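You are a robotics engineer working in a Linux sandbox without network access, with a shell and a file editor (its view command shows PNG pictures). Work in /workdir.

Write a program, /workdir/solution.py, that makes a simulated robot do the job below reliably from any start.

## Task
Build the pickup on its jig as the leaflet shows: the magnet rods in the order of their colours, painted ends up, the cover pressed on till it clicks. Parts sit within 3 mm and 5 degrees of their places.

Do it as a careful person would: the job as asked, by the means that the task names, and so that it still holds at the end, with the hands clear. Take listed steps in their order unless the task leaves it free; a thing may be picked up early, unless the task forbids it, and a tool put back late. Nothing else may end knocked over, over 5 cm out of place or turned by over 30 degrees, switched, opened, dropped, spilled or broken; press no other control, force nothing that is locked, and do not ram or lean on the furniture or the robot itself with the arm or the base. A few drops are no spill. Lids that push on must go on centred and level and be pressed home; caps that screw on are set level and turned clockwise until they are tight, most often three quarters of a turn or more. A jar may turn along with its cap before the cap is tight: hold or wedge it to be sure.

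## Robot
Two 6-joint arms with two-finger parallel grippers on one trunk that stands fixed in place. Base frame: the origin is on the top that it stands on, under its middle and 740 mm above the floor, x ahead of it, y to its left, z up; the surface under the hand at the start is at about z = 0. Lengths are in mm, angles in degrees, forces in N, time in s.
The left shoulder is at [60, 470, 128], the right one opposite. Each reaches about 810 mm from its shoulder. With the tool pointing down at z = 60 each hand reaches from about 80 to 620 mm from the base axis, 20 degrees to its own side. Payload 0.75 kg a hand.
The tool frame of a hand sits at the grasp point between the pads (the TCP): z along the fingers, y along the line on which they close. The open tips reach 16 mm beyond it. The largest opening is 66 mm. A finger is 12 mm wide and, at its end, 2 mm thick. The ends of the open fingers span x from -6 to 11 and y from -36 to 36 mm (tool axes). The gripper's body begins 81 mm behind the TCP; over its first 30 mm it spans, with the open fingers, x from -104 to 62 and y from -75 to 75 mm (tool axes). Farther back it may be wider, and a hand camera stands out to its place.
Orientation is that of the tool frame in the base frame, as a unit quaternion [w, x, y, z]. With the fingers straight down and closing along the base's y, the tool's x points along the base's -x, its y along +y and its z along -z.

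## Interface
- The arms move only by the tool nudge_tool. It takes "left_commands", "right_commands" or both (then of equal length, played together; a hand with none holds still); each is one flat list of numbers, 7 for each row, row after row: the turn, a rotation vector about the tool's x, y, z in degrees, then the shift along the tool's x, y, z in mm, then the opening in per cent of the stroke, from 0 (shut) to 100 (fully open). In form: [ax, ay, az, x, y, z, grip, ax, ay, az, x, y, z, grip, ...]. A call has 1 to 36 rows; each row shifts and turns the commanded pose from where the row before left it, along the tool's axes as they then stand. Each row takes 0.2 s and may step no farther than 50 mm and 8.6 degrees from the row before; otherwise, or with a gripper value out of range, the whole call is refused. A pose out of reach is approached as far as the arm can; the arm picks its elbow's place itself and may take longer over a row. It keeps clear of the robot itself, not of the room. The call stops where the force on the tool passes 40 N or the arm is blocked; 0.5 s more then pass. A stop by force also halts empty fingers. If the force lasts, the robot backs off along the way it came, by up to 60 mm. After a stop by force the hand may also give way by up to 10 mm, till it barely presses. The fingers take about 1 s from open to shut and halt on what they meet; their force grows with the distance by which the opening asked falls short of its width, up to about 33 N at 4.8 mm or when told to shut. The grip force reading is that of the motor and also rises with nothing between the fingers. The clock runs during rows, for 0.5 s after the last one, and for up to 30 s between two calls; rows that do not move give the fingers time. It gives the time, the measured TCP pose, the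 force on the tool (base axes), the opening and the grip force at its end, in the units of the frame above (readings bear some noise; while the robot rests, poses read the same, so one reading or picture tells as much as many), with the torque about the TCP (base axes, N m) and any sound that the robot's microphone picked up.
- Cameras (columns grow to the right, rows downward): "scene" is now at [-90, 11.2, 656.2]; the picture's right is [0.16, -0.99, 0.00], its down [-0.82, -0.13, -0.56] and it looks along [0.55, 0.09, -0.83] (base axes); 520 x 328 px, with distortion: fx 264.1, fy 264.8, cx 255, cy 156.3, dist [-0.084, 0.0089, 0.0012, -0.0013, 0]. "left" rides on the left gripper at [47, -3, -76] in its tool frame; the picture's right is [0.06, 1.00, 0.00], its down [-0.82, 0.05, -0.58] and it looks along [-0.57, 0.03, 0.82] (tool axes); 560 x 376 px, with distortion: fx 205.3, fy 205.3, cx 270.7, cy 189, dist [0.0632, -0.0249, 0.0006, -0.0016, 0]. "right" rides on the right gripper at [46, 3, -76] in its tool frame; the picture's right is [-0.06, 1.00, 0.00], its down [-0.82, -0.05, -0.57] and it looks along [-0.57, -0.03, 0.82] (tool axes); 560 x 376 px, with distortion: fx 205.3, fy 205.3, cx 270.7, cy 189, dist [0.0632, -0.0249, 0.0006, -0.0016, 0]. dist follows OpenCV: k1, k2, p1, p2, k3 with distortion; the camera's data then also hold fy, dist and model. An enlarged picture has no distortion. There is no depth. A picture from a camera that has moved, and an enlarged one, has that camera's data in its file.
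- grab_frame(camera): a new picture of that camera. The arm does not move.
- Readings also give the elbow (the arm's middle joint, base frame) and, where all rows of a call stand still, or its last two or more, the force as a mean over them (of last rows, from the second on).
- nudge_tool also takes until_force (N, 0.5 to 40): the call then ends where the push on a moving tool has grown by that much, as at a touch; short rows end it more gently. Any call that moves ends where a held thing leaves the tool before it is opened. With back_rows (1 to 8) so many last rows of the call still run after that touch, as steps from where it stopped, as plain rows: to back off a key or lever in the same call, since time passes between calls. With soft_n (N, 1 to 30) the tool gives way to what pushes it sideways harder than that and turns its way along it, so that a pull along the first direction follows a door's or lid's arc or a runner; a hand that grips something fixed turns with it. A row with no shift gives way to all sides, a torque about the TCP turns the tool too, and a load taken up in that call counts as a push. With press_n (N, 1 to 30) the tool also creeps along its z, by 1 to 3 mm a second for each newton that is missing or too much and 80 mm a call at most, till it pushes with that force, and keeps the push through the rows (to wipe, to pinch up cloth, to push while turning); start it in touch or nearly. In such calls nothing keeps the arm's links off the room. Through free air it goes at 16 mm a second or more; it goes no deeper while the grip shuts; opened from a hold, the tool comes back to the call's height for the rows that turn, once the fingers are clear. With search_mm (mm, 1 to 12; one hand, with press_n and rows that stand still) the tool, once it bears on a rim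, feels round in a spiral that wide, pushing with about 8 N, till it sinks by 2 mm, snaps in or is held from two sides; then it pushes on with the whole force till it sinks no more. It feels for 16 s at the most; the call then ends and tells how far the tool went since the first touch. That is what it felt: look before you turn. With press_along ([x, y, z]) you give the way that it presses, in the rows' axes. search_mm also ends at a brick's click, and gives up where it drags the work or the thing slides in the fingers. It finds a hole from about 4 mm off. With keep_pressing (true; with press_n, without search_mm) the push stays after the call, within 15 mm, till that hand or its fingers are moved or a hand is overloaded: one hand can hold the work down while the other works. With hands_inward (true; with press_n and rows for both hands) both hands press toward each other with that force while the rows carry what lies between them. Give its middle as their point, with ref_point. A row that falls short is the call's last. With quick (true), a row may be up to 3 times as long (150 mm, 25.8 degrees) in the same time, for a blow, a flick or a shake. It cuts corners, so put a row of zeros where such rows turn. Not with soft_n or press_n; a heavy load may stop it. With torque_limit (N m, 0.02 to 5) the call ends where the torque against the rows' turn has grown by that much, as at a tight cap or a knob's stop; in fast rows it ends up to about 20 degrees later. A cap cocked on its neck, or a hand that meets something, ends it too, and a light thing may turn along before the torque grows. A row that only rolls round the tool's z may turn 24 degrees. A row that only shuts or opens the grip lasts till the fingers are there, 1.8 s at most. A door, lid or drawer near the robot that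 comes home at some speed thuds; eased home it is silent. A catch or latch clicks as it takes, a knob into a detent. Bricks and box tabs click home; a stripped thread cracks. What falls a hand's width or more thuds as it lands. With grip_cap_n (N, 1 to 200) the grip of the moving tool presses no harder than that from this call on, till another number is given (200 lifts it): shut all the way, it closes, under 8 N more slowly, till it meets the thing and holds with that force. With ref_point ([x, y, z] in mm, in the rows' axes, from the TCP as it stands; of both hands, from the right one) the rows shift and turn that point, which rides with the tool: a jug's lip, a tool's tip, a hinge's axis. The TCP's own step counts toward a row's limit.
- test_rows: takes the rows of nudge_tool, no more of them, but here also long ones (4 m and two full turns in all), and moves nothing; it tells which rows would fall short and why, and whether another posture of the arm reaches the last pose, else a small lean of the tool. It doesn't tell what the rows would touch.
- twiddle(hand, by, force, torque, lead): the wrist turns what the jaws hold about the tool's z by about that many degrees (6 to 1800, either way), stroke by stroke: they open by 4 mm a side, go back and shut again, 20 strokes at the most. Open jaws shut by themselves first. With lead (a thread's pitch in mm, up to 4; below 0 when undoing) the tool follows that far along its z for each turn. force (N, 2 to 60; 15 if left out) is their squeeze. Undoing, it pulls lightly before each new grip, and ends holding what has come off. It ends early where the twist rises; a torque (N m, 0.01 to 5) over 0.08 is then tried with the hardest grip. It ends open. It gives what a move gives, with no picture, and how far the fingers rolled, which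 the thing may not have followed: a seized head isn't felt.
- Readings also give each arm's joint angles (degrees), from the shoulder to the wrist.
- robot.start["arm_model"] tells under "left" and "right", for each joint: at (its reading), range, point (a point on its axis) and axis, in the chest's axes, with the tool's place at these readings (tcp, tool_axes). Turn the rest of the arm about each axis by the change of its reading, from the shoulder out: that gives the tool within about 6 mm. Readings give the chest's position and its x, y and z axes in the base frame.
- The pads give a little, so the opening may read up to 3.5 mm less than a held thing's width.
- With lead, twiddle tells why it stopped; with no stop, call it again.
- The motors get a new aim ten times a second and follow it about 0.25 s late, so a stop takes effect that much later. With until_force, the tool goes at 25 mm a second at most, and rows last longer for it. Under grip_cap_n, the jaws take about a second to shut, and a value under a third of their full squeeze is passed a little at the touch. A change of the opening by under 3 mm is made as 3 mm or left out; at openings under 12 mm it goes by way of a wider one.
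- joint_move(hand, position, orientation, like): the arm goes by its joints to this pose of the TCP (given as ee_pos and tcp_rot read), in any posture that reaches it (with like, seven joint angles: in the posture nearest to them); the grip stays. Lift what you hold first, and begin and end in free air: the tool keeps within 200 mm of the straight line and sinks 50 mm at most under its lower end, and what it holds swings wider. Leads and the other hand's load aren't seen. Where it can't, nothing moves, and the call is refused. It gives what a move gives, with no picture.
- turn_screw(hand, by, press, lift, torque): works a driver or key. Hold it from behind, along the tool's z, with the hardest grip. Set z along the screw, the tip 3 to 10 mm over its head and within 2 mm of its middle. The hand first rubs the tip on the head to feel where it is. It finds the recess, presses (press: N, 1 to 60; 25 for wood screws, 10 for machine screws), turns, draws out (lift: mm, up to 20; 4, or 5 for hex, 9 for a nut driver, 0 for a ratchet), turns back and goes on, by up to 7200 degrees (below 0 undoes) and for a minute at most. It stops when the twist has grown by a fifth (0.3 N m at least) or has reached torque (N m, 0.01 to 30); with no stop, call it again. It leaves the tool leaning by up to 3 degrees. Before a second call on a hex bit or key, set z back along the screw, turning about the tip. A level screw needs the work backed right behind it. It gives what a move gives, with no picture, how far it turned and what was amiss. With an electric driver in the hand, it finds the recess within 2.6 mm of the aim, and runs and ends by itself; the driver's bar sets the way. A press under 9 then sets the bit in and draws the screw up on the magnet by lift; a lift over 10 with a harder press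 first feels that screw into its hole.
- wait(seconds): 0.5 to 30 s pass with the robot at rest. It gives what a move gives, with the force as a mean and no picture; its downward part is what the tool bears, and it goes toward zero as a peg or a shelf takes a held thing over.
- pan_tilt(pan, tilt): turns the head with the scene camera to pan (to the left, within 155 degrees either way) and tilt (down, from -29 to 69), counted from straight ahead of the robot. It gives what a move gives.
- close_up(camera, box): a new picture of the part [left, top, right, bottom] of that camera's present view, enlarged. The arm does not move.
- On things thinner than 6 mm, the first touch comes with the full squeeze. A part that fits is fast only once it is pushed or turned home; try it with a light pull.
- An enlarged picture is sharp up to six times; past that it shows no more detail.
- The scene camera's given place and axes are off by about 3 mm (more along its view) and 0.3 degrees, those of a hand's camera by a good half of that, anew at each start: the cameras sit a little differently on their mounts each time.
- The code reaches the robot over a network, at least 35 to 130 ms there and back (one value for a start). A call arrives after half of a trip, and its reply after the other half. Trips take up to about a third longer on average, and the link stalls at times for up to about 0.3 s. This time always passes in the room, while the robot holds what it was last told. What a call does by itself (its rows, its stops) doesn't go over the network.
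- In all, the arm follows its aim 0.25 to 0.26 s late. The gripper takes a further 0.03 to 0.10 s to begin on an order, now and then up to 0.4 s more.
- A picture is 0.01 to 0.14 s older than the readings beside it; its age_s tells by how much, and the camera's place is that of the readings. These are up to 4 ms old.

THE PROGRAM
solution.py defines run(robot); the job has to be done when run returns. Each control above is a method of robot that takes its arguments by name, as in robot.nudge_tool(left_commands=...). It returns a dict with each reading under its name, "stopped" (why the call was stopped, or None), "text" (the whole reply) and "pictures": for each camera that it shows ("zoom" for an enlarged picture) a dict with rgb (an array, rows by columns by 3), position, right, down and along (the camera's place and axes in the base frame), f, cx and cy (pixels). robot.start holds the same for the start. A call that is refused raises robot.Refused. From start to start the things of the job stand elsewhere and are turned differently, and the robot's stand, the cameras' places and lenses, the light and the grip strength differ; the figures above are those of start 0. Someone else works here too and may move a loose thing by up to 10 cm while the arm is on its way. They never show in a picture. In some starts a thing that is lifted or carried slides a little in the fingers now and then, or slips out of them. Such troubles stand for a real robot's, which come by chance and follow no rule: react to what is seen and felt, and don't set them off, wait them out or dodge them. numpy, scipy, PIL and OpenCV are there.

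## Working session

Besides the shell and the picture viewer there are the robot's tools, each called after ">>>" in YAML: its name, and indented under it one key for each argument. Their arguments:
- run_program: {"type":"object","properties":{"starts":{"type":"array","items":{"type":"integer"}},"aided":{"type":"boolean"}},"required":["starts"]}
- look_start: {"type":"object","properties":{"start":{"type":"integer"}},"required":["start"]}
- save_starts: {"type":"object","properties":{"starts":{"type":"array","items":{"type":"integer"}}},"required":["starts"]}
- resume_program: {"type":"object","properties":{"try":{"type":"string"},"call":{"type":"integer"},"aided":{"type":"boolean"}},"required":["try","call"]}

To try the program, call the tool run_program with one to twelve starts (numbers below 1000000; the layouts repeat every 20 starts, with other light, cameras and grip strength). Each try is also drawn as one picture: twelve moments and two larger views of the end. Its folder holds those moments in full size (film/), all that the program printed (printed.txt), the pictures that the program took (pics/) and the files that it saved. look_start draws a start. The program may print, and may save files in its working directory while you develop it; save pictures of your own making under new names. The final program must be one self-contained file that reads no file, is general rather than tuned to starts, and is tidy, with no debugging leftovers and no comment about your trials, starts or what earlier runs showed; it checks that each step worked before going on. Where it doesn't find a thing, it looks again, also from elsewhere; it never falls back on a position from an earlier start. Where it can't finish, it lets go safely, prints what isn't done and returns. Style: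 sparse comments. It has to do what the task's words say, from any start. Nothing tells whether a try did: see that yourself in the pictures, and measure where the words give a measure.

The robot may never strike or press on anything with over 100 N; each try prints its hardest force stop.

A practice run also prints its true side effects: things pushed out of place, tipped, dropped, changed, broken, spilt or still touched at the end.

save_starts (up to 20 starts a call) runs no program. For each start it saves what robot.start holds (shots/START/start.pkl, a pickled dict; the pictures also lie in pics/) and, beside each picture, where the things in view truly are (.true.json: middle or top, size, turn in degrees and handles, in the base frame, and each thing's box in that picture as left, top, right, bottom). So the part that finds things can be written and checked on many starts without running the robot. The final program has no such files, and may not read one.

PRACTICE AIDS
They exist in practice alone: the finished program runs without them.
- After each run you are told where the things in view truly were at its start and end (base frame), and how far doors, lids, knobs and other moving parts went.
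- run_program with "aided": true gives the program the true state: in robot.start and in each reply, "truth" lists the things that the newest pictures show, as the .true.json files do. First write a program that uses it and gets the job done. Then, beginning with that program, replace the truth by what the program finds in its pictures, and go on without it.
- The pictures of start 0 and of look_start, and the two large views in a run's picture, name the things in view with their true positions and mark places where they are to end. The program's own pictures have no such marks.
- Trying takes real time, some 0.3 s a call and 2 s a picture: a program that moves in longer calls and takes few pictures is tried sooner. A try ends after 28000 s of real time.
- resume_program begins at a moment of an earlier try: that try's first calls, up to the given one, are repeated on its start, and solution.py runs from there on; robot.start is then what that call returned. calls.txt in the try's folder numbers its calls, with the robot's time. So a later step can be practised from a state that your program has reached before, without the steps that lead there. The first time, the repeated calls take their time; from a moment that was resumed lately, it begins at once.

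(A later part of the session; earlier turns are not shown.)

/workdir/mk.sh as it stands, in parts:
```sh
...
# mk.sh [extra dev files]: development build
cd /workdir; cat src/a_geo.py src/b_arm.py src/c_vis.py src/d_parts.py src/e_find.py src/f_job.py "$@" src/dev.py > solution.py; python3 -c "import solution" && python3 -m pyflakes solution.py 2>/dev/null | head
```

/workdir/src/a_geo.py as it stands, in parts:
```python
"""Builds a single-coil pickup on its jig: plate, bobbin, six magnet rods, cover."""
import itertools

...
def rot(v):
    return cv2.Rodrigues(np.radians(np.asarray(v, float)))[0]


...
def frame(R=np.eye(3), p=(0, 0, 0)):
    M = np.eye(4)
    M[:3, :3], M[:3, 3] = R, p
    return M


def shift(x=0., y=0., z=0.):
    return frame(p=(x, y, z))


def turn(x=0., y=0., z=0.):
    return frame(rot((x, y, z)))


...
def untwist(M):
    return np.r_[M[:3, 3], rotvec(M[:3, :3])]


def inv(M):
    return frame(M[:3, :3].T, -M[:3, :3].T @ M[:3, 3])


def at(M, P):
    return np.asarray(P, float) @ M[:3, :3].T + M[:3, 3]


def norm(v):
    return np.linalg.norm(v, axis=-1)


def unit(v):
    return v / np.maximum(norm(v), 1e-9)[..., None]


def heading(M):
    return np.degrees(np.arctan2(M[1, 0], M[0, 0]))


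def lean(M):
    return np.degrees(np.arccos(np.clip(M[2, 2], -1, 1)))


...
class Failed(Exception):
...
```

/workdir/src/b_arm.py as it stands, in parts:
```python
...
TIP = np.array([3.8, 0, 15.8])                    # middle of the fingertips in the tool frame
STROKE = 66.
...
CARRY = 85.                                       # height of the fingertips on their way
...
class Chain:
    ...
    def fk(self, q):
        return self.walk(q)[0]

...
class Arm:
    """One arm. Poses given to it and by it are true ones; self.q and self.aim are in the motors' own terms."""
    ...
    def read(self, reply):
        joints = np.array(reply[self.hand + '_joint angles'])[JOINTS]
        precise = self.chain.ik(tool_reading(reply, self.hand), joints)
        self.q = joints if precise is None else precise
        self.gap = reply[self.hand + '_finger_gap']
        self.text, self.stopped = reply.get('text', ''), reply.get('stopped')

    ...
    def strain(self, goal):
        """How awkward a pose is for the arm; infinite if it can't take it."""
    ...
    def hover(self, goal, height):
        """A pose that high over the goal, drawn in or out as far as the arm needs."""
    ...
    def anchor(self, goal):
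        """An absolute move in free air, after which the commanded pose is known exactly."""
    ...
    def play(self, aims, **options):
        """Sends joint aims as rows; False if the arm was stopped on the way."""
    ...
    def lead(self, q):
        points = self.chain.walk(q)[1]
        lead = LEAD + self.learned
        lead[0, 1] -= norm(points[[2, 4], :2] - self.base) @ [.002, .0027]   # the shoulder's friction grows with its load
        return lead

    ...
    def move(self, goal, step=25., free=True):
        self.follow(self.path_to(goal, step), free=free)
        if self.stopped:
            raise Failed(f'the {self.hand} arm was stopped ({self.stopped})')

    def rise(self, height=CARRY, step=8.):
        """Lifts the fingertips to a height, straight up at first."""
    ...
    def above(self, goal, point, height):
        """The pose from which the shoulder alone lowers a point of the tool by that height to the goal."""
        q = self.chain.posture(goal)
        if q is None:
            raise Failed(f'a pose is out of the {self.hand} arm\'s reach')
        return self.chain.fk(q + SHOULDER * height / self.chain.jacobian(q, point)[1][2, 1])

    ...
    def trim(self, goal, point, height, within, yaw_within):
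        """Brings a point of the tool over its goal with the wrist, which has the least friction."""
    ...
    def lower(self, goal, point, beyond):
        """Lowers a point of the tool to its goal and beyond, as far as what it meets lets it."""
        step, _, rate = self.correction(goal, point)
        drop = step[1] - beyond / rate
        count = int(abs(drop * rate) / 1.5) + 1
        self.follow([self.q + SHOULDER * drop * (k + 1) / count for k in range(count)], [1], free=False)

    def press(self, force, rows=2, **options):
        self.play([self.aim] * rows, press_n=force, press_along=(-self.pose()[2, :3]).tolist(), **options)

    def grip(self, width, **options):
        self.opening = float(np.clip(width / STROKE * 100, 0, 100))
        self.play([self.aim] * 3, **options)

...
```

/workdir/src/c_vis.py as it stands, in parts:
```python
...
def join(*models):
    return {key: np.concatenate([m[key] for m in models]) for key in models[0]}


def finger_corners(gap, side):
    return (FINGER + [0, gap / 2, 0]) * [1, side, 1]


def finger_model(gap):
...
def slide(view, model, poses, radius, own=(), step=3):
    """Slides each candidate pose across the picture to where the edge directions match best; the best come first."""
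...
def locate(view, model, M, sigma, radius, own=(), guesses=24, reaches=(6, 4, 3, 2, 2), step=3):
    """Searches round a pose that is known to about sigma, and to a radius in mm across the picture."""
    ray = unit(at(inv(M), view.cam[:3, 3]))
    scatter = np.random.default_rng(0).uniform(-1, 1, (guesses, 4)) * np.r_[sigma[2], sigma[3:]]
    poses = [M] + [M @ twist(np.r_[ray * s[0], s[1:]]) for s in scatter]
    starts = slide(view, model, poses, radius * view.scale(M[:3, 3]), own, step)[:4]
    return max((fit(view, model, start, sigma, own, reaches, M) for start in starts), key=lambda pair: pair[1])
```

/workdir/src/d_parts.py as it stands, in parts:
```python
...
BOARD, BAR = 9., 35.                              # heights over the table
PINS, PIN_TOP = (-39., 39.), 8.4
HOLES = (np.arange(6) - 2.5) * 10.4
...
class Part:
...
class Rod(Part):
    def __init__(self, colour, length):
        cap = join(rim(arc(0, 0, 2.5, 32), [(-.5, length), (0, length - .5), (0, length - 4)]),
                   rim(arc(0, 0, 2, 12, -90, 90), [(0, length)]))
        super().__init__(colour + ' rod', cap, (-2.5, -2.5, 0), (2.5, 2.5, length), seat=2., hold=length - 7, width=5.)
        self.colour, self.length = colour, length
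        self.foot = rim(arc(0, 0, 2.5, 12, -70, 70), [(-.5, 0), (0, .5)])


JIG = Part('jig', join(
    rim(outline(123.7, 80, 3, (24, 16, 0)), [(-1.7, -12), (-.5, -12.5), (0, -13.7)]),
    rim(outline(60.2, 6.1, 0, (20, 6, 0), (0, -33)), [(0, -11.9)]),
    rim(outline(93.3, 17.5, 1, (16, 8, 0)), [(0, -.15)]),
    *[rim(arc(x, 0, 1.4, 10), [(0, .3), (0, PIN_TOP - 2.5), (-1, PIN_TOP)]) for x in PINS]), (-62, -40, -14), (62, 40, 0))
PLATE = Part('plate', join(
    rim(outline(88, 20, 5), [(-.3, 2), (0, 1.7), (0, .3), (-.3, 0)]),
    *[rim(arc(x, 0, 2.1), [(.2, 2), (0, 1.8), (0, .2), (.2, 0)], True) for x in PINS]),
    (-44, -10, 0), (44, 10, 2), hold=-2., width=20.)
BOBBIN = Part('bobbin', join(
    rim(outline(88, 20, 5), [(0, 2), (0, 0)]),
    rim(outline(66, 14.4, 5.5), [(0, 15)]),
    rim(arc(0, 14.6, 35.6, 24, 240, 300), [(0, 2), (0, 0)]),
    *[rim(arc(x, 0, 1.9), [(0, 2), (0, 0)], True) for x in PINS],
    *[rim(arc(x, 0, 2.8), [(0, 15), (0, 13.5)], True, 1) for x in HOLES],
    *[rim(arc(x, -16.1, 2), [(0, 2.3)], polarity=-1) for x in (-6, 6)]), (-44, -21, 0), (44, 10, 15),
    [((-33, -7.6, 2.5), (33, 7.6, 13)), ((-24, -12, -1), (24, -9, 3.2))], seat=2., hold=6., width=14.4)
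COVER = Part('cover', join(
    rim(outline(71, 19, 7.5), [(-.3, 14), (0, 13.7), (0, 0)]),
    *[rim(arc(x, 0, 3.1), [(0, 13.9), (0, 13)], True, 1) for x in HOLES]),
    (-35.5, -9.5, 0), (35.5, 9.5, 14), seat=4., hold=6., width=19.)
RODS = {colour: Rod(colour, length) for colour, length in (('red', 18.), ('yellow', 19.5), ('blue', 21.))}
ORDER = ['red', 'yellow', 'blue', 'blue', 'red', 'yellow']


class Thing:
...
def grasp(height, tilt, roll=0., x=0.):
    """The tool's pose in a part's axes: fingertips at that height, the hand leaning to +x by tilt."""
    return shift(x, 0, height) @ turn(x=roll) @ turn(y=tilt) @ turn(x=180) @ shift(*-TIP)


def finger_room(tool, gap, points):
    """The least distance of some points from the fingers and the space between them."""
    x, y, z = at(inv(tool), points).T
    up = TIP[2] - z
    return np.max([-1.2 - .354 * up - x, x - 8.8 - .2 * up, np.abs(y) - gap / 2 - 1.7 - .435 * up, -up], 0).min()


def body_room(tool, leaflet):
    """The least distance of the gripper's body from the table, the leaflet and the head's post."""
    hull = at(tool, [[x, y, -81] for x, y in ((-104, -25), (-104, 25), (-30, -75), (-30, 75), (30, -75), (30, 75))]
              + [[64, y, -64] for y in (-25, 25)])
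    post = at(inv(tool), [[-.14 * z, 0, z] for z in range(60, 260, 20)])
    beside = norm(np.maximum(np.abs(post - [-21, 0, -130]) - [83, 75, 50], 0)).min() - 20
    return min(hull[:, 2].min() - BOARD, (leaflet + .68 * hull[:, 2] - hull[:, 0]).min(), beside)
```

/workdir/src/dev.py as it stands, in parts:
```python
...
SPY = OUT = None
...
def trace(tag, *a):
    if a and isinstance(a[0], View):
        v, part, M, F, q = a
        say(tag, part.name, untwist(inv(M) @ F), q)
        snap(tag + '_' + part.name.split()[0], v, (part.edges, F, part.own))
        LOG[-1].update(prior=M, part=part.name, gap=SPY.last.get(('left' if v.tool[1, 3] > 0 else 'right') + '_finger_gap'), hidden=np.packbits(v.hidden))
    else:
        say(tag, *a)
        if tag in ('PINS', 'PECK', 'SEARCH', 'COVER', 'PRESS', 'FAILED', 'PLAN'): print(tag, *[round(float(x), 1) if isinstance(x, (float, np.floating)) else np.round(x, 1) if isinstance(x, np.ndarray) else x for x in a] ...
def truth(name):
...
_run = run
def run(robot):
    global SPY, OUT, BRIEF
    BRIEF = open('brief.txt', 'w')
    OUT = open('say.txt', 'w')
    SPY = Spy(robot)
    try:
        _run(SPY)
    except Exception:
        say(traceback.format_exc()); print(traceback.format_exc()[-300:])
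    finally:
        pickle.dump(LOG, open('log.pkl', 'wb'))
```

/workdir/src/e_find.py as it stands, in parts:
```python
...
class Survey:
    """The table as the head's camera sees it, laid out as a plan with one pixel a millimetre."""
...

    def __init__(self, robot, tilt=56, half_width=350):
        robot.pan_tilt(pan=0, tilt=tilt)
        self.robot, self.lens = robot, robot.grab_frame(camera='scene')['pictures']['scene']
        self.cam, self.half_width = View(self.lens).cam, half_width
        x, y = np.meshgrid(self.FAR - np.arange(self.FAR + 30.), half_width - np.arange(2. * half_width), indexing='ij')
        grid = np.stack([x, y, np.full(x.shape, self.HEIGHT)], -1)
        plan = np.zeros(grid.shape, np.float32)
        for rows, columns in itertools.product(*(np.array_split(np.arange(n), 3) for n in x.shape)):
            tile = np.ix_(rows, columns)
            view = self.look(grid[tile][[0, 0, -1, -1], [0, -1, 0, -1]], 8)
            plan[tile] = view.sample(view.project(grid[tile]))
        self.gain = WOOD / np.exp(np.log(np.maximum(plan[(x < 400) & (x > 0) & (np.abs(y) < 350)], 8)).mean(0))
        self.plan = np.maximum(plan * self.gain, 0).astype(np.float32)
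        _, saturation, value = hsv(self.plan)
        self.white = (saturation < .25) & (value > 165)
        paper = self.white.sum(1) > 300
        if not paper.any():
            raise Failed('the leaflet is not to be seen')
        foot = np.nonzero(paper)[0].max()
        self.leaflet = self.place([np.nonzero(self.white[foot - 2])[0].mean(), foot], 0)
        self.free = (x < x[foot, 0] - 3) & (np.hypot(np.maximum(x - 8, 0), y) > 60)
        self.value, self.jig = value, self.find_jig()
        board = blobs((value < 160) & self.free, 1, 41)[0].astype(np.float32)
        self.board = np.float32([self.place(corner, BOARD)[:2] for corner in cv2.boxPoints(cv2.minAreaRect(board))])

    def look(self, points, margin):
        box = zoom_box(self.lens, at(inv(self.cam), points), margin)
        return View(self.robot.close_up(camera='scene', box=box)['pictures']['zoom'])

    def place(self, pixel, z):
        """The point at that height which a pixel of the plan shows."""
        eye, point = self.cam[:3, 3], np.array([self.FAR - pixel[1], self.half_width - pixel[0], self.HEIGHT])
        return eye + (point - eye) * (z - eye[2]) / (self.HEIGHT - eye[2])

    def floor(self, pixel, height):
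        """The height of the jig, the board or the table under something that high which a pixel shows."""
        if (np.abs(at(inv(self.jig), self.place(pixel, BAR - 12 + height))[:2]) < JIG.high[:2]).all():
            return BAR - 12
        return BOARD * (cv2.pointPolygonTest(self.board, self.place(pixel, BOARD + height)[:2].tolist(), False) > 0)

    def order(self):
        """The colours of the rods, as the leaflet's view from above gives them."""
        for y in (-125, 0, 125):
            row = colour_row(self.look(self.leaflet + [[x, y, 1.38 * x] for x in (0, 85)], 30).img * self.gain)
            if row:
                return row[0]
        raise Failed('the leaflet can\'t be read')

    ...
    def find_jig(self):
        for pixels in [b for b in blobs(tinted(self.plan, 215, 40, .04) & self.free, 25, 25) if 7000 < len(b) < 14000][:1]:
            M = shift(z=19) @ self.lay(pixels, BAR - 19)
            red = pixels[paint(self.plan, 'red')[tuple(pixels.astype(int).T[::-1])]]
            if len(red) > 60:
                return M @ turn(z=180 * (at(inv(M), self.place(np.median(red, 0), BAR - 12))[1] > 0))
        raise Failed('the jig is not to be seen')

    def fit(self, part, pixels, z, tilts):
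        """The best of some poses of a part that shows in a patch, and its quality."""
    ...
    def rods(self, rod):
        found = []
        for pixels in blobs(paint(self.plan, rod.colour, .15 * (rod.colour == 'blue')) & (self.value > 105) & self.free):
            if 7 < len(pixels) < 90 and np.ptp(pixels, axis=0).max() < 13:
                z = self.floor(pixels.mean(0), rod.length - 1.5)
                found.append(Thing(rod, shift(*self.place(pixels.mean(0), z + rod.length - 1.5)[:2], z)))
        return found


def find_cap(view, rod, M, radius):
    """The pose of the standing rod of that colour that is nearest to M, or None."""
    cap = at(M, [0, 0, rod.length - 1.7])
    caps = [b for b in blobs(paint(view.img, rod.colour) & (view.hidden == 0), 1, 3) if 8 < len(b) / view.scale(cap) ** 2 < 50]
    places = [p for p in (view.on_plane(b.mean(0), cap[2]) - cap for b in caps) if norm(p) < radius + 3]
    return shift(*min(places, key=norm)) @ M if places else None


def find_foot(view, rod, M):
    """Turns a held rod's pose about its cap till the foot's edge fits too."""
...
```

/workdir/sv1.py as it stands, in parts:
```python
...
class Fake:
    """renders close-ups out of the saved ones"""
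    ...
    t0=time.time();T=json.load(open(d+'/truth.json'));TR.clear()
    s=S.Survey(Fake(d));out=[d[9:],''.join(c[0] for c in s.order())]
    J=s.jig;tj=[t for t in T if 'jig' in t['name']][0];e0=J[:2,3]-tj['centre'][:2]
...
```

```bash
cd /workdir && cp src/f_job.py /tmp/f_job_old.py && python3 - <<'E'
s=open('src/c_vis.py').read()
s=s.replace('''def finger_corners(''','''def moved(model, M):
    return dict(model, P=at(M, model['P']), N=model['N'] @ M[:3, :3].T, T=model['T'] @ M[:3, :3].T)


def finger_corners(''')
open('src/c_vis.py','w').write(s)

s=open('src/d_parts.py').read()
s=s.replace("seat=2., hold=length - 7, width=5.)","seat=2., hold=length - 10.5, width=5.)")
s=s.replace("(-44, -10, 0), (44, 10, 2), hold=-2., width=20.)","(-44, -10, 0), (44, 10, 2), hold=-4., width=20.)")
s=s.replace("seat=2., hold=6., width=14.4)","seat=2., hold=5., width=14.4)")
s=s.replace("seat=4., hold=6., width=19.)","seat=4., hold=4., width=19.)")
s=s.replace("ORDER = ['red', 'yellow', 'blue', 'blue', 'red', 'yellow']\n","")
open('src/d_parts.py','w').write(s)

s=open('src/b_arm.py').read()
s=s.replace('''    def press(self''','''    def relax(self):
        self.play([self.q + self.lead(self.q).mean(0)] * 2)

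    def press(self''')
open('src/b_arm.py','w').write(s)

s=open('src/e_find.py').read()
s=s.replace("def __init__(self, robot, tilt=56, half_width=350):","def __init__(self, robot, seated, tilt=56, half_width=350):")
s=s.replace("        self.value, self.jig = value, self.find_jig()\n","        self.value, self.seated, self.jig = value, seated, self.find_jig()\n")
a=s.index("    def floor("); b=s.index("    def order(")
s=s[:a]+'''    def floor(self, pixel, height):
        """The height of what bears the thing that a pixel shows at some height above its foot."""
        top = max([0] + [t.pose[2, 3] + t.part.high[2] for t in self.seated if not isinstance(t.part, Rod)])
        for z, half in ((BAR + top, (33, 7) if top > 2 else (46, 9)), (BAR - 12, JIG.high[:2])):
            if (np.abs(at(inv(self.jig), self.place(pixel, z + height))[:2]) < half).all():
                return z
        return BOARD * (cv2.pointPolygonTest(self.board, self.place(pixel, BOARD + height)[:2].tolist(), True) > 3)

'''+s[b:]
s=s.replace('''            if 7 < len(pixels) < 90 and np.ptp(pixels, axis=0).max() < 13:
''','''            seated = [at(self.jig @ t.pose, [0, 0, rod.length - 1.5]) for t in self.seated if t.part is rod]
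            if any(norm(self.place(pixels.mean(0), cap[2]) - cap) < 5 for cap in seated):
                continue
            if 7 < len(pixels) < 90 and np.ptp(pixels, axis=0).max() < 13:
''')
open('src/e_find.py','w').write(s)
s=open('sv1.py').read()
s=s.replace("S.Survey(Fake(d))","S.Survey(Fake(d),[])")
open('sv1.py','w').write(s)
E
cat > src/f_job.py <<'E'


# ---------------------------------------------------------------- the job

class Job:
    def __init__(self, robot):
        self.robot = robot
        self.arms = [Arm(robot, hand) for hand in ('left', 'right')]
        self.arm = None                           # the arm at work
        self.survey, self.jig, self.loose = None, None, []
        self.seated = []                          # things on the jig, posed in its axes
        self.held = None                          # the thing in the hand, posed in the tool's axes
        self.failures = []

    # ---- planning

    def look_round(self, **view):
        """Finds the jig and all that is still loose with the head's camera."""
        self.park()
        self.survey = survey = Survey(self.robot, self.seated, **view)
        if self.jig is None or norm(untwist(inv(self.jig) @ survey.jig)) > 5:
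            self.jig = survey.jig
            for arm in self.arms:
                arm.jig = None
        self.loose = [t for rod in RODS.values() for t in survey.rods(rod)]
        for part in (PLATE, BOBBIN, COVER):
            self.loose += [] if self.on_jig(part) else survey.parts(part)
        trace('SURVEY', *[f'{t.part.name[:3]}{t.pose[:3, 3].round().astype(int).tolist()}{lean(t.pose):.0f}' for t in self.loose])

    def on_jig(self, part):
        return next((t for t in self.seated if t.part is part), None)

    def plan(self, thing, seat):
        """The cheapest way to take a thing and bring it to its seat: cost, arm, grasp, seat."""
        part, rod = thing.part, isinstance(thing.part, Rod)
        others = np.vstack([t.top() for t in self.loose + [Thing(JIG, self.jig @ shift(z=-12))] if t is not thing])
        leaflet = self.survey.leaflet[0] - 10
        ways = []
        for arm, tilt in itertools.product(self.arms, (12, 4, 20, -4, -12)):
            places = [(arm.strain(self.jig @ S @ grasp(part.hold, tilt)), k, S) for k, S in enumerate((seat, seat @ turn(z=180)))]
            for yaw, roll in itertools.product(range(0, 360, 15 if rod else 180), (0, -6, 6)):
                cost, _, S = places[yaw // 180] if part is BOBBIN else min(places)
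                cost += abs(tilt - 10) / 6 + abs(roll) / 2 + (arm is not self.arm) + 2 * self.failures.count((part, arm))
                if cost >= min([way[0] for way in ways], default=np.inf):
                    continue
                tool = thing.pose @ turn(z=yaw) @ grasp(part.hold, tilt, roll)
                cost += arm.strain(tool) + min(arm.strain(shift(z=30) @ tool), 6) + norm(tool[:2, 3] - arm.base) / 100
                cost += (max(7 - finger_room(tool, part.width + 14, others), 0) / 2) ** 2
                cost += (max(15 - body_room(tool, leaflet), 0) / 6) ** 2
                cost += max(-arm.side * tool[1, 3] - 130, 0) / 5
                if rod:
                    cost += (1 - unit(arm.base - tool[:2, 3]) @ unit(tool[:2, 0])) / 2
                ways.append((cost, arm, turn(z=yaw), tilt, roll, S))
        return min(ways, key=lambda way: way[0], default=(np.inf,))

    def park(self):
        if self.arm is not None:
            self.arm.rise()
            self.arm.move(self.arm.rest, 35)
        self.arm = None

    def engage(self, arm):
        if arm is not self.arm:
            self.park()
            self.arm = arm
        if arm.adrift:
            arm.anchor(arm.rest)
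        if arm.jig is None:
            self.calibrate(arm)

    # ---- seeing with a hand's camera

    def blocks(self, jig):
        return [(jig @ t.pose, t.part.low, t.part.high) for t in self.seated]

    def jig_edges(self):
        """The jig's edges and those of the uppermost part on it."""
        parts = [t for t in self.seated if not isinstance(t.part, Rod)][-1:]
        return join(JIG.edges, *[moved(t.part.edges, t.pose) for t in parts])

    def calibrate(self, arm):
        """Finds the camera's place from the fingers' edges, and the joints' errors from views of the jig."""
        sense = turn(z=90 + 90 * arm.side)
        sights, jig = [], self.jig

        def errors(x):
            J = shift(*x[6:8]) @ self.jig @ turn(z=x[8])
            misses = [untwist(inv(J) @ arm.chain.fk(q + x[:6]) @ arm.mount @ C) / [.5, .5, .6, .5, .5, .2] for q, C in sights]
            return np.concatenate(misses + [x[:6] / 2.5, x[6:] / [3, 3, .7]])

        arm.opening = 100.
        for k, (tilt, height, yaw) in enumerate(((8, 72, 0), (16, 62, 20), (4, 62, -20), (12, 66, 0), (10, 80, 10), (6, 66, -10))):
            arm.move(arm.hover(self.jig @ sense @ turn(z=yaw) @ grasp(0, tilt, x=20 + tilt), height))
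            if k == 0:
                self.find_mount(arm)
            view = arm.look(at(jig, JIG.corners), 8 if sights else 20)
            M = jig if sights else locate(view, JIG.edges, jig, (20, 20, 14, 6, 6, 8), 35, guesses=200)[0]
            view.blocks = self.blocks(M)
            M, quality = locate(view, JIG.edges, M, (8, 8, 6, 3, 3, 2.5), 10, guesses=60)
            trace('jig', view, JIG, jig, M, quality)
            if quality > .55:
                sights.append((view.q, inv(view.cam) @ M))
                result = least_squares(errors, np.zeros(9), loss='soft_l1', f_scale=2)
                x = result.x
                trace('offset', x, np.abs(result.fun).max())
                arm.offset, jig = x[:6], shift(*x[6:8]) @ self.jig @ turn(z=x[8])
            if len(sights) == 3:
                arm.jig = jig
                return
        raise Failed(f'the {arm.hand} hand\'s camera can\'t make out the jig')

    def find_mount(self, arm):
        view = arm.look(at(arm.pose(), np.vstack([finger_corners(arm.gap, side)[2:4] for side in (1, -1)])), 14)
        view.hidden[:] = 0
        model = finger_model(arm.gap)
        M, quality = fit(view, model, slide(view, model, [view.tool], 30)[0], (3, 3, 3, .1, .1, .1), prior=view.tool)
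        trace('fingers', untwist(inv(view.tool) @ M), quality)
        if quality > .6:
            arm.mount = inv(M) @ view.cam

    def see(self, part, M, radius, sigma):
        """Where a loose thing is, within a radius of where it should be."""
        view = self.arm.look(at(M, part.corners), 4 + radius)
        if isinstance(part, Rod):
            start = find_cap(view, part, M, radius)
            if start is None:
                trace('nocap', view, part, M, M, 0)
                raise Failed(f'the {part.name} is not where it was')
            found, quality = locate(view, part.edges, start, sigma, 1.5, step=2)
        else:
            found, quality = locate(view, part.edges, M, sigma, radius, part.own, guesses=60)
        trace('see', view, part, M, found, quality)
        if quality < .5:
            raise Failed(f'the {part.name} is not where it was')
        return found

    def see_held(self, view=None):
        """Brings the pose of the thing in the hand up to date."""
        arm, part, close = self.arm, self.held.part, view is None
        if abs(arm.gap + 1.3 - part.width) > 2.5:
            raise Failed(f'the {part.name} is not in the hand')
        view = view or arm.look(at(arm.pose() @ self.held.pose, part.corners), 8)
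        M = view.tool @ self.held.pose
        if isinstance(part, Rod):
            view = copy.copy(view)
            view.hidden = 0 * view.hidden
            found, quality = locate(view, part.edges, M, (3, .4, 2, .2, .2, .01), 4, guesses=4, reaches=(4, 3, 2, 2), step=2)
            if close or norm(found[:3, 3] - M[:3, 3]) > 1.5:
                found = find_foot(view, part, found)
        else:
            found, quality = locate(view, part.edges, M, (3, 1, 3, 2, 3, 1), 5, part.own)
        trace('held', view, part, M, found, quality)
        if quality < .3:
            raise Failed(f'the {part.name} has turned in the hand')
        self.held.pose = inv(view.tool) @ found

    def see_jig(self, seat, wide=False):
        """Brings the poses of the jig and the held thing up to date; gives the thing's pose in its seat's axes."""
        arm, part = self.arm, self.held.part
        near = np.sign(arm.pose()[:3, 0] @ arm.jig[:3, 0])
        if isinstance(part, Rod):
            points = at(arm.jig, seat[:3, 3] + [[28 * near, 0, 0], [-6 * near, 0, 15]])
            view = arm.look(np.vstack([points, at(arm.pose() @ self.held.pose, part.corners)]), 14 if wide else 3)
        else:
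            view = arm.look(at(arm.jig, [[x * near, y, -12] for x in (64, -15) for y in (-42, 42)]), 2)
        self.see_held(view)
        held = [(view.tool @ self.held.pose, part.low - .3, part.high + .3)]
        if isinstance(part, Rod):
            edges, own, pose = BOBBIN.edges, BOBBIN.own, self.on_jig(BOBBIN).pose
            view.blocks = held + self.blocks(arm.jig)[2:]
        else:
            edges, own, pose = self.jig_edges(), (), np.eye(4)
            view.blocks = held + self.blocks(arm.jig)
        if wide:
            found, quality = locate(view, edges, arm.jig @ pose, (4, 4, 3, .7, .7, 1.5), 5, own)
        else:
            found, quality = fit(view, edges, arm.jig @ pose, (2, 2, 1.5, .4, .4, 1), own)
        trace('base', view, Part('base', edges, JIG.low, JIG.high, own), arm.jig @ pose, found, quality)
        if quality > .3:
            arm.jig = found @ inv(pose)
        return inv(arm.jig @ seat) @ view.tool @ self.held.pose

    def check(self, part, seat):
        """Makes sure, with the hand clear, that a thing sits in its seat."""
        arm = self.arm
        view = arm.look(at(arm.jig, JIG.corners), 5)
        view.blocks = self.blocks(arm.jig) + [(arm.jig @ seat, part.low, part.high)]
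        jig, quality = locate(view, JIG.edges, arm.jig, (4, 4, 3, 1, 1, 1.5), 6)
        trace('check', view, JIG, arm.jig, jig, quality)
        M = jig @ seat
        if isinstance(part, Rod):
            view = arm.look(at(M, part.corners), 10)
            found, quality = locate(view, part.edges, M, (1, 1, 1.5, .2, .2, .01), 2, guesses=4, step=2)
        else:
            view.blocks = []
            found, quality = locate(view, part.edges, M, (3, 3, 3, 3, 3, 2), 3, part.own)
        trace('check', view, part, M, found, quality)
        miss = norm(at(found, part.corners) - at(M, part.corners)).max()
        trace('CHECK', part.name, miss, quality)
        if quality < .45 or miss > 2.8:
            raise Failed(f'the {part.name} does not sit in its place')

    # ---- handling

    def pick(self, thing, arm, yaw, tilt, roll):
        self.engage(arm)
        part, M, G = thing.part, thing.pose, grasp(thing.part.hold, tilt, roll)
        M, G = (M, yaw @ G) if part is BOBBIN else (M @ yaw, G)
        sigma = np.array([6, 6, 4, .5, .5, .01] if isinstance(part, Rod) else [6, 6, 4, 1.5, 1.5, 5])
        arm.opening = 100.
        arm.move(arm.hover(M @ G, max(CARRY - at(M @ G, TIP)[2], 50)))
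        arm.move(arm.hover(M @ G, 48))
        M = self.see(part, M, 22, sigma * [2, 2, 2.5, 2, 2, 1.5])
        arm.opening = (part.width + 16) / STROKE * 100
        arm.move(arm.hover(M @ G, 28 if part is PLATE else 18), 10)
        M = self.see(part, M, 5, sigma)
        arm.move(M @ G, 4)
        for _ in range(3):
            arm.trim(M @ G, TIP, 0, 1., 2.)
            M = self.see(part, M, 2, sigma / 2)
            miss = untwist(inv(M @ G) @ arm.pose())
            trace('grasp miss', miss)
            if norm(miss[:2]) < 2 and abs(miss[2]) < 1.8:
                break
        if np.abs(miss[:3]).max() > 3.5:
            raise Failed(f'the fingers don\'t get round the {part.name}')
        arm.grip(0)
        pose = inv(arm.pose()) @ M
        squared = rot(np.degrees(np.cross(pose[:3, 1], [0, np.sign(pose[1, 1]), 0])))
        self.held = Thing(part, frame(squared @ pose[:3, :3], pose[:3, 3] * [1, 0, 1]))
        self.loose.remove(thing)
        trace('gap', arm.gap)
        arm.rise()
        self.see_held()

    def goal(self, seat, height):
        return self.arm.jig @ seat @ shift(z=height) @ inv(self.held.pose)

    def stand_off(self, seat, height, **how):
        self.arm.move(self.arm.above(self.goal(seat, height), self.held.pose[:3, 3], 4.5), 5, **how)

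    def insert(self, seat, height, beyond, enough, clear=0.):
        """Lowers the held thing into its seat from the height at which it begins to go in; tries till it does."""
        arm, part = self.arm, self.held.part
        goal = self.goal(seat, height + clear)
        arm.move(arm.hover(goal, max(CARRY - at(goal, TIP)[2], 24)))
        arm.move(arm.hover(goal, 20), 12)
        self.see_jig(seat, wide=True)
        if clear:
            self.stand_off(seat, height + clear)
        self.stand_off(seat, height)
        for _ in range(12):
            self.see_jig(seat)
            arm.trim(self.goal(seat, height), self.held.pose[:3, 3], 3.5, .6, 5 if isinstance(part, Rod) else .6)
            arm.lower(self.goal(seat, height), self.held.pose[:3, 3], beyond)
            error = self.see_jig(seat)
            ends = at(error, [[x * part.high[0], 0, 0] for x in (-.9, .9)])
            trace('PECK', part.name, untwist(error) - [0, 0, height, 0, 0, 0])
            if ends[:, 2].max() < height - enough and norm(error[:2, 3]) < 2.5:
                return
            if isinstance(part, Rod) and error[2, 3] < height - 1.3:
                arm.lower(self.goal(seat, height), self.held.pose[:3, 3], beyond + 3)
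                error = self.see_jig(seat)
                trace('DEEPER', untwist(error) - [0, 0, height, 0, 0, 0])
                if error[2, 3] < height - 1.8:
                    return
            self.stand_off(seat, height, free=False)
        raise Failed(f'the {part.name} does not go into its place')

    def press_home(self, seat):
        for force in (6, 14, 22, 30):
            self.arm.press(force)
            text = self.arm.text
            trace('PRESS', force, 'click' in text, untwist(self.see_jig(seat)))
            if 'click' in text:
                break

    def release(self):
        self.arm.relax()
        self.arm.grip(self.held.part.width + 14)
        self.held = None

    def fit_part(self, part, seat):
        things = [t for t in self.loose if t.part is part]
        if not things:
            raise Failed(f'no {part.name} is to be seen')
        way, thing = min(((self.plan(t, seat), t) for t in things), key=lambda pair: pair[0][0])
        if way[0] == np.inf:
            raise Failed(f'the {part.name} is out of reach')
        cost, arm, yaw, tilt, roll, way_round = way
        trace('PLAN', part.name, thing.pose[:3, 3], cost, arm.hand, heading(yaw), tilt, roll, heading(way_round))
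        self.pick(thing, arm, yaw, tilt, roll)
        seat = seat if part is BOBBIN else way_round
        if isinstance(part, Rod):
            self.insert(seat, 15, 6.5, 3)
        elif part is COVER:
            self.insert(seat, 13, 14, 3, clear=6)
            self.press_home(seat)
        else:
            self.insert(seat, PIN_TOP - part.seat, PIN_TOP - part.seat + 1, 2.8)
        self.release()
        arm.rise(100)
        self.check(part, seat)
        self.seated.append(Thing(part, seat))

    def recover(self):
        if self.held is not None:
            self.release()
        self.look_round()

    def build(self):
        for arm in self.arms:
            arm.anchor(arm.rest)
        self.look_round()
        rods = [(RODS[colour], x) for colour, x in zip(self.survey.order(), HOLES)]
        for part, x in [(PLATE, 0), (BOBBIN, 0), *sorted(rods, key=lambda rod: rod[0].length), (COVER, 0)]:
            for attempt in range(3):
                try:
                    self.fit_part(part, shift(x, 0, part.seat))
                    break
                except Failed as trouble:
                    trace('FAILED', str(trouble))
                    self.failures.append((part, self.arm))
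                    self.recover()
            else:
                print('Not done:', part.name)
                return
        self.park()


def run(robot):
    Job(robot).build()
E
sed -i 's/^import itertools/import copy\nimport itertools/' src/a_geo.py
python3 - <<'E'
s=open('/workdir/src/dev.py').read()
s=s.replace("gap=SPY.last.get(('left' if v.tool[1, 3] > 0 else 'right') + '_finger_gap'), ","")
s=s.replace("('PINS', 'PECK', 'SEARCH', 'COVER', 'PRESS', 'FAILED', 'PLAN'): print(tag,","'' or tag.isupper(): print(SPY.n, tag,").replace("if tag in '' or tag.isupper()","if tag.isupper()")
s=s.replace("        _run(SPY)\n","        _run(SPY)\n        print('END', SPY.n, SPY.t, file=BRIEF, flush=True)\n")
open('/workdir/src/dev.py','w').write(s)
E
./mk.sh; grep -n isupper src/dev.py | cut -c1-80; python3 sv1.py 0 7 | cut -c1-250
```

```text
42:        if tag.isupper(): print(SPY.n, tag, *[round(float(x), 1) if isinstanc
start0 rybbry leaf [194.   1.] jig [3. 4.] 35 0.0 | p [-0.  1.  0.] 0 0 0 [0.62] | b [ 0.  1. -0.] 0 0 0 [0.64] | c [1. 1. 0.] -1 0 0 [0.84] r2/2 y2/2 [-7.  3.  9.] [ 265. -242.    9.] b2/2 1.6
start7 rybbry leaf [192.   1.] jig [ 1. -2.] 35 0.0 | p [-1. -0.  0.] 0 0 0 [0.71] | b [-2.  1. -0.] 1 0 0 [0.6] | c [ 1.  1. -4.] 1 23 23 [0.19, 0.8] r2/2 y2/2 b2/2 1.6
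```

>>> run_program:
  starts: [100,101,102,103,104,107]

```text
start 100: the program ran to its end; ended at 454 s after 344 calls; force stops 0; side effects: none; picture: runs/016_start100/film.png
truly, at the start (base frame, mm): copper base plate middle [230.0, 210.0, 19.0], turned -90.0 degrees; wound bobbin middle [309.0, 248.0, 17.0], turned 111.0 degrees; short magnet rod middle [383.0, 50.0, 18.0], turned -156.0 degrees; medium magnet rod middle [216.0, 93.0, 19.0], turned 141.0 degrees; long magnet rod middle [240.0, -176.0, 20.0], turned -90.0 degrees; long magnet rod middle [300.0, -80.0, 20.0], turned -90.0 degrees; short magnet rod middle [195.0, 75.0, 18.0], turned 113.0 degrees; medium magnet rod middle [269.0, -249.0, 10.0], turned -146.0 degrees; white pickup cover middle [413.0, 196.0, 16.0], turned 135.0 degrees; pickup jig middle [275.0, 40.0, 26.0], turned -90.0 degrees; brown parts board middle [295.0, 40.0, 9.0], turned -90.0 degrees; pickup leaflet middle [560.0, 40.0, 133.0], turned -90.0 degrees
truly, at the end (base frame, mm): copper base plate middle [275.0, 40.0, 36.0], turned -90.0 degrees; wound bobbin middle [270.0, 39.0, 45.0], turned -90.0 degrees; short magnet rod middle [275.0, 24.0, 46.0], turned 178.0 degrees; medium magnet rod middle [275.0, 55.0, 47.0], turned 142.0 degrees; long magnet rod middle [275.0, 44.0, 48.0], turned -62.0 degrees; long magnet rod middle [275.0, 34.0, 48.0], turned -54.0 degrees; short magnet rod middle [275.0, 65.0, 46.0], turned 64.0 degrees; medium magnet rod middle [275.0, 13.0, 47.0], turned -105.0 degrees; white pickup cover middle [276.0, 39.0, 47.0], turned 90.0 degrees; pickup jig middle [275.0, 39.0, 26.0], turned -90.0 degrees; brown parts board middle [295.0, 40.0, 9.0], turned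 -90.0 degrees; pickup leaflet middle [560.0, 40.0, 133.0], turned -90.0 degrees

start 101: the program ran to its end; ended at 235 s after 186 calls; force stops 0; side effects: none; picture: runs/016_start101/film.png
truly, at the start (base frame, mm): copper base plate middle [130.0, 210.0, 19.0], turned -90.0 degrees; wound bobbin middle [295.0, 80.0, 17.0], turned -60.0 degrees; short magnet rod middle [253.0, -39.0, 18.0], turned -179.0 degrees; long magnet rod middle [200.0, -80.0, 20.0], turned -90.0 degrees; short magnet rod middle [261.0, -228.0, 18.0], turned -27.0 degrees; white pickup cover middle [196.0, 256.0, 16.0], turned 28.0 degrees; pickup leaflet middle [463.0, 27.0, 133.0], turned -89.0 degrees; pickup jig middle [175.0, 40.0, 26.0], turned -90.0 degrees; brown parts board middle [195.0, 40.0, 9.0], turned -90.0 degrees
truly, at the end (base frame, mm): wound bobbin middle [170.0, 40.0, 45.0], turned -90.0 degrees; short magnet rod middle [176.0, 24.0, 46.0], turned -138.0 degrees; medium magnet rod middle [112.0, -105.0, 19.0], turned -61.0 degrees; long magnet rod middle [200.0, -80.0, 20.0], turned -90.0 degrees; short magnet rod middle [175.0, 66.0, 46.0], turned 13.0 degrees; medium magnet rod middle [56.0, -230.0, 10.0], turned 106.0 degrees; white pickup cover middle [196.0, 256.0, 16.0], turned 28.0 degrees; pickup jig middle [175.0, 40.0, 26.0], turned -90.0 degrees; brown parts board middle [195.0, 40.0, 9.0], turned -90.0 degrees; pickup leaflet middle [463.0, 27.0, 133.0], turned -89.0 degrees
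^^^^^^^^^^^^^^
  File "solution.py", line 255, in move
    raise Failed(f'the {self.hand} arm was stopped ({self.stopped})')
<run_path>.Failed: the right arm was stopped (stopped in row 8 (right hand): the arm was blocked (upper arm on something outside); the commanded pose is now the measured one)

start 102: the program ran to its end; ended at 470 s after 376 calls; force stops 0; side effects: none; picture: runs/016_start102/film.png
truly, at the start (base frame, mm): copper base plate middle [230.0, 210.0, 19.0], turned -90.0 degrees; wound bobbin middle [306.0, 241.0, 17.0], turned 69.0 degrees; short magnet rod middle [406.0, 137.0, 18.0], turned -42.0 degrees; medium magnet rod middle [218.0, 41.0, 19.0], turned 60.0 degrees; long magnet rod middle [240.0, -176.0, 20.0], turned -90.0 degrees; long magnet rod middle [300.0, -80.0, 20.0], turned -90.0 degrees; medium magnet rod middle [228.0, -224.0, 19.0], turned -105.0 degrees; white pickup cover middle [391.0, -87.0, 16.0], turned -142.0 degrees; pickup jig middle [275.0, 40.0, 26.0], turned -90.0 degrees; pickup leaflet middle [546.0, 75.0, 133.0], turned -91.0 degrees; brown parts board middle [295.0, 40.0, 9.0], turned -90.0 degrees
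truly, at the end (base frame, mm): copper base plate middle [276.0, 40.0, 36.0], turned -90.0 degrees; wound bobbin middle [270.0, 41.0, 45.0], turned -90.0 degrees; short magnet rod middle [276.0, 66.0, 46.0], turned -59.0 degrees; medium magnet rod middle [276.0, 14.0, 47.0], turned 121.0 degrees; long magnet rod middle [276.0, 45.0, 48.0], turned -58.0 degrees; long magnet rod middle [276.0, 35.0, 48.0], turned -55.0 degrees; short magnet rod middle [276.0, 25.0, 46.0], turned -12.0 degrees; medium magnet rod middle [276.0, 56.0, 47.0], turned -88.0 degrees; white pickup cover middle [275.0, 41.0, 47.0], turned -90.0 degrees; pickup jig middle [275.0, 40.0, 26.0], turned -90.0 degrees; brown parts board middle [295.0, 40.0, 9.0], turned -90.0 degrees; pickup leaflet middle [546.0, 75.0, 133.0], turned -91.0 degrees

start 103: the program ran to its end; ended at 218 s after 171 calls; force stops 0; side effects: none; picture: runs/016_start103/film.png
truly, at the start (base frame, mm): copper base plate middle [130.0, 210.0, 19.0], turned -90.0 degrees; wound bobbin middle [274.0, 241.0, 17.0], turned -172.0 degrees; short magnet rod middle [255.0, -151.0, 18.0], turned -19.0 degrees; long magnet rod middle [200.0, -80.0, 20.0], turned -90.0 degrees; short magnet rod middle [180.0, -130.0, 18.0], turned 99.0 degrees; white pickup cover middle [296.0, 160.0, 16.0], turned -132.0 degrees; pickup leaflet middle [454.0, 102.0, 133.0], turned -89.0 degrees; pickup jig middle [175.0, 40.0, 26.0], turned -90.0 degrees; brown parts board middle [195.0, 40.0, 9.0], turned -90.0 degrees
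truly, at the end (base frame, mm): copper base plate middle [175.0, 40.0, 36.0], turned -90.0 degrees; wound bobbin middle [170.0, 40.0, 45.0], turned -90.0 degrees; short magnet rod middle [175.0, 24.0, 46.0], turned 15.0 degrees; medium magnet rod middle [76.0, -86.0, 19.0], turned -71.0 degrees; long magnet rod middle [140.0, -176.0, 20.0], turned -90.0 degrees; long magnet rod middle [200.0, -80.0, 20.0], turned -90.0 degrees; short magnet rod middle [175.0, 66.0, 46.0], turned 91.0 degrees; medium magnet rod middle [91.0, -254.0, 10.0], turned 60.0 degrees; white pickup cover middle [296.0, 160.0, 16.0], turned -132.0 degrees; pickup leaflet middle [454.0, 102.0, 133.0], turned -89.0 degrees; pickup jig middle [175.0, 40.0, 26.0], turned -90.0 degrees; brown parts board middle [195.0, 40.0, 9.0], turned -90.0 degrees
 line 690, in __init__
    self.value, self.seated, self.jig = value, seated, self.find_jig()
                                                       ~~~~~~~~~~~~~^^
  File "solution.py", line 730, in find_jig
    raise Failed('the jig is not to be seen')
<run_path>.Failed: the jig is not to be seen

start 104: the program ran to its end; ended at 445 s after 325 calls; force stops 0; side effects: none; picture: runs/016_start104/film.png
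truly, at the start (base frame, mm): copper base plate middle [230.0, 210.0, 19.0], turned -90.0 degrees; wound bobbin middle [288.0, 255.0, 17.0], turned -81.0 degrees; medium magnet rod middle [205.0, 103.0, 19.0], turned -26.0 degrees; long magnet rod middle [300.0, -80.0, 20.0], turned -90.0 degrees; short magnet rod middle [211.0, 147.0, 18.0], turned 28.0 degrees; white pickup cover middle [366.0, -83.0, 16.0], turned -173.0 degrees; pickup jig middle [275.0, 40.0, 26.0], turned -90.0 degrees; brown parts board middle [295.0, 40.0, 9.0], turned -90.0 degrees; pickup leaflet middle [558.0, 11.0, 133.0], turned -89.0 degrees
truly, at the end (base frame, mm): copper base plate middle [276.0, 41.0, 36.0], turned -90.0 degrees; wound bobbin middle [271.0, 41.0, 45.0], turned -90.0 degrees; short magnet rod middle [276.0, 26.0, 46.0], turned 12.0 degrees; medium magnet rod middle [276.0, 57.0, 47.0], turned -53.0 degrees; long magnet rod middle [276.0, 47.0, 48.0], turned -59.0 degrees; long magnet rod middle [276.0, 36.0, 48.0], turned -60.0 degrees; short magnet rod middle [276.0, 67.0, 46.0], turned -12.0 degrees; medium magnet rod middle [276.0, 15.0, 47.0], turned -106.0 degrees; white pickup cover middle [276.0, 41.0, 48.0], turned 90.0 degrees; pickup jig middle [275.0, 41.0, 26.0], turned -90.0 degrees; brown parts board middle [295.0, 40.0, 9.0], turned -90.0 degrees; pickup leaflet middle [558.0, 11.0, 133.0], turned -89.0 degrees

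start 107: the program ran to its end; ended at 456 s after 385 calls; force stops 0; side effects: none; picture: runs/016_start107/film.png
truly, at the start (base frame, mm): copper base plate middle [130.0, 210.0, 19.0], turned -90.0 degrees; wound bobbin middle [315.0, 6.0, 17.0], turned -61.0 degrees; short magnet rod middle [278.0, 177.0, 18.0], turned 151.0 degrees; long magnet rod middle [200.0, -80.0, 20.0], turned -90.0 degrees; white pickup cover middle [332.0, 258.0, 14.0], turned -106.0 degrees; pickup leaflet middle [460.0, 40.0, 133.0], turned -90.0 degrees; pickup jig middle [175.0, 40.0, 26.0], turned -90.0 degrees; brown parts board middle [195.0, 40.0, 9.0], turned -90.0 degrees
truly, at the end (base frame, mm): copper base plate middle [175.0, 40.0, 36.0], turned -90.0 degrees; wound bobbin middle [170.0, 40.0, 45.0], turned -90.0 degrees; short magnet rod middle [175.0, 66.0, 46.0], turned 123.0 degrees; long magnet rod middle [176.0, 35.0, 48.0], turned -64.0 degrees; white pickup cover middle [333.0, 258.0, 14.0], turned -105.0 degrees; pickup leaflet middle [460.0, 40.0, 133.0], turned -90.0 degrees; pickup jig middle [175.0, 40.0, 26.0], turned -90.0 degrees; brown parts board middle [195.0, 40.0, 9.0], turned -90.0 degrees
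 line 690, in __init__
    self.value, self.seated, self.jig = value, seated, self.find_jig()
                                                       ~~~~~~~~~~~~~^^
  File "solution.py", line 730, in find_jig
    raise Failed('the jig is not to be seen')
<run_path>.Failed: the jig is not to be seen
```

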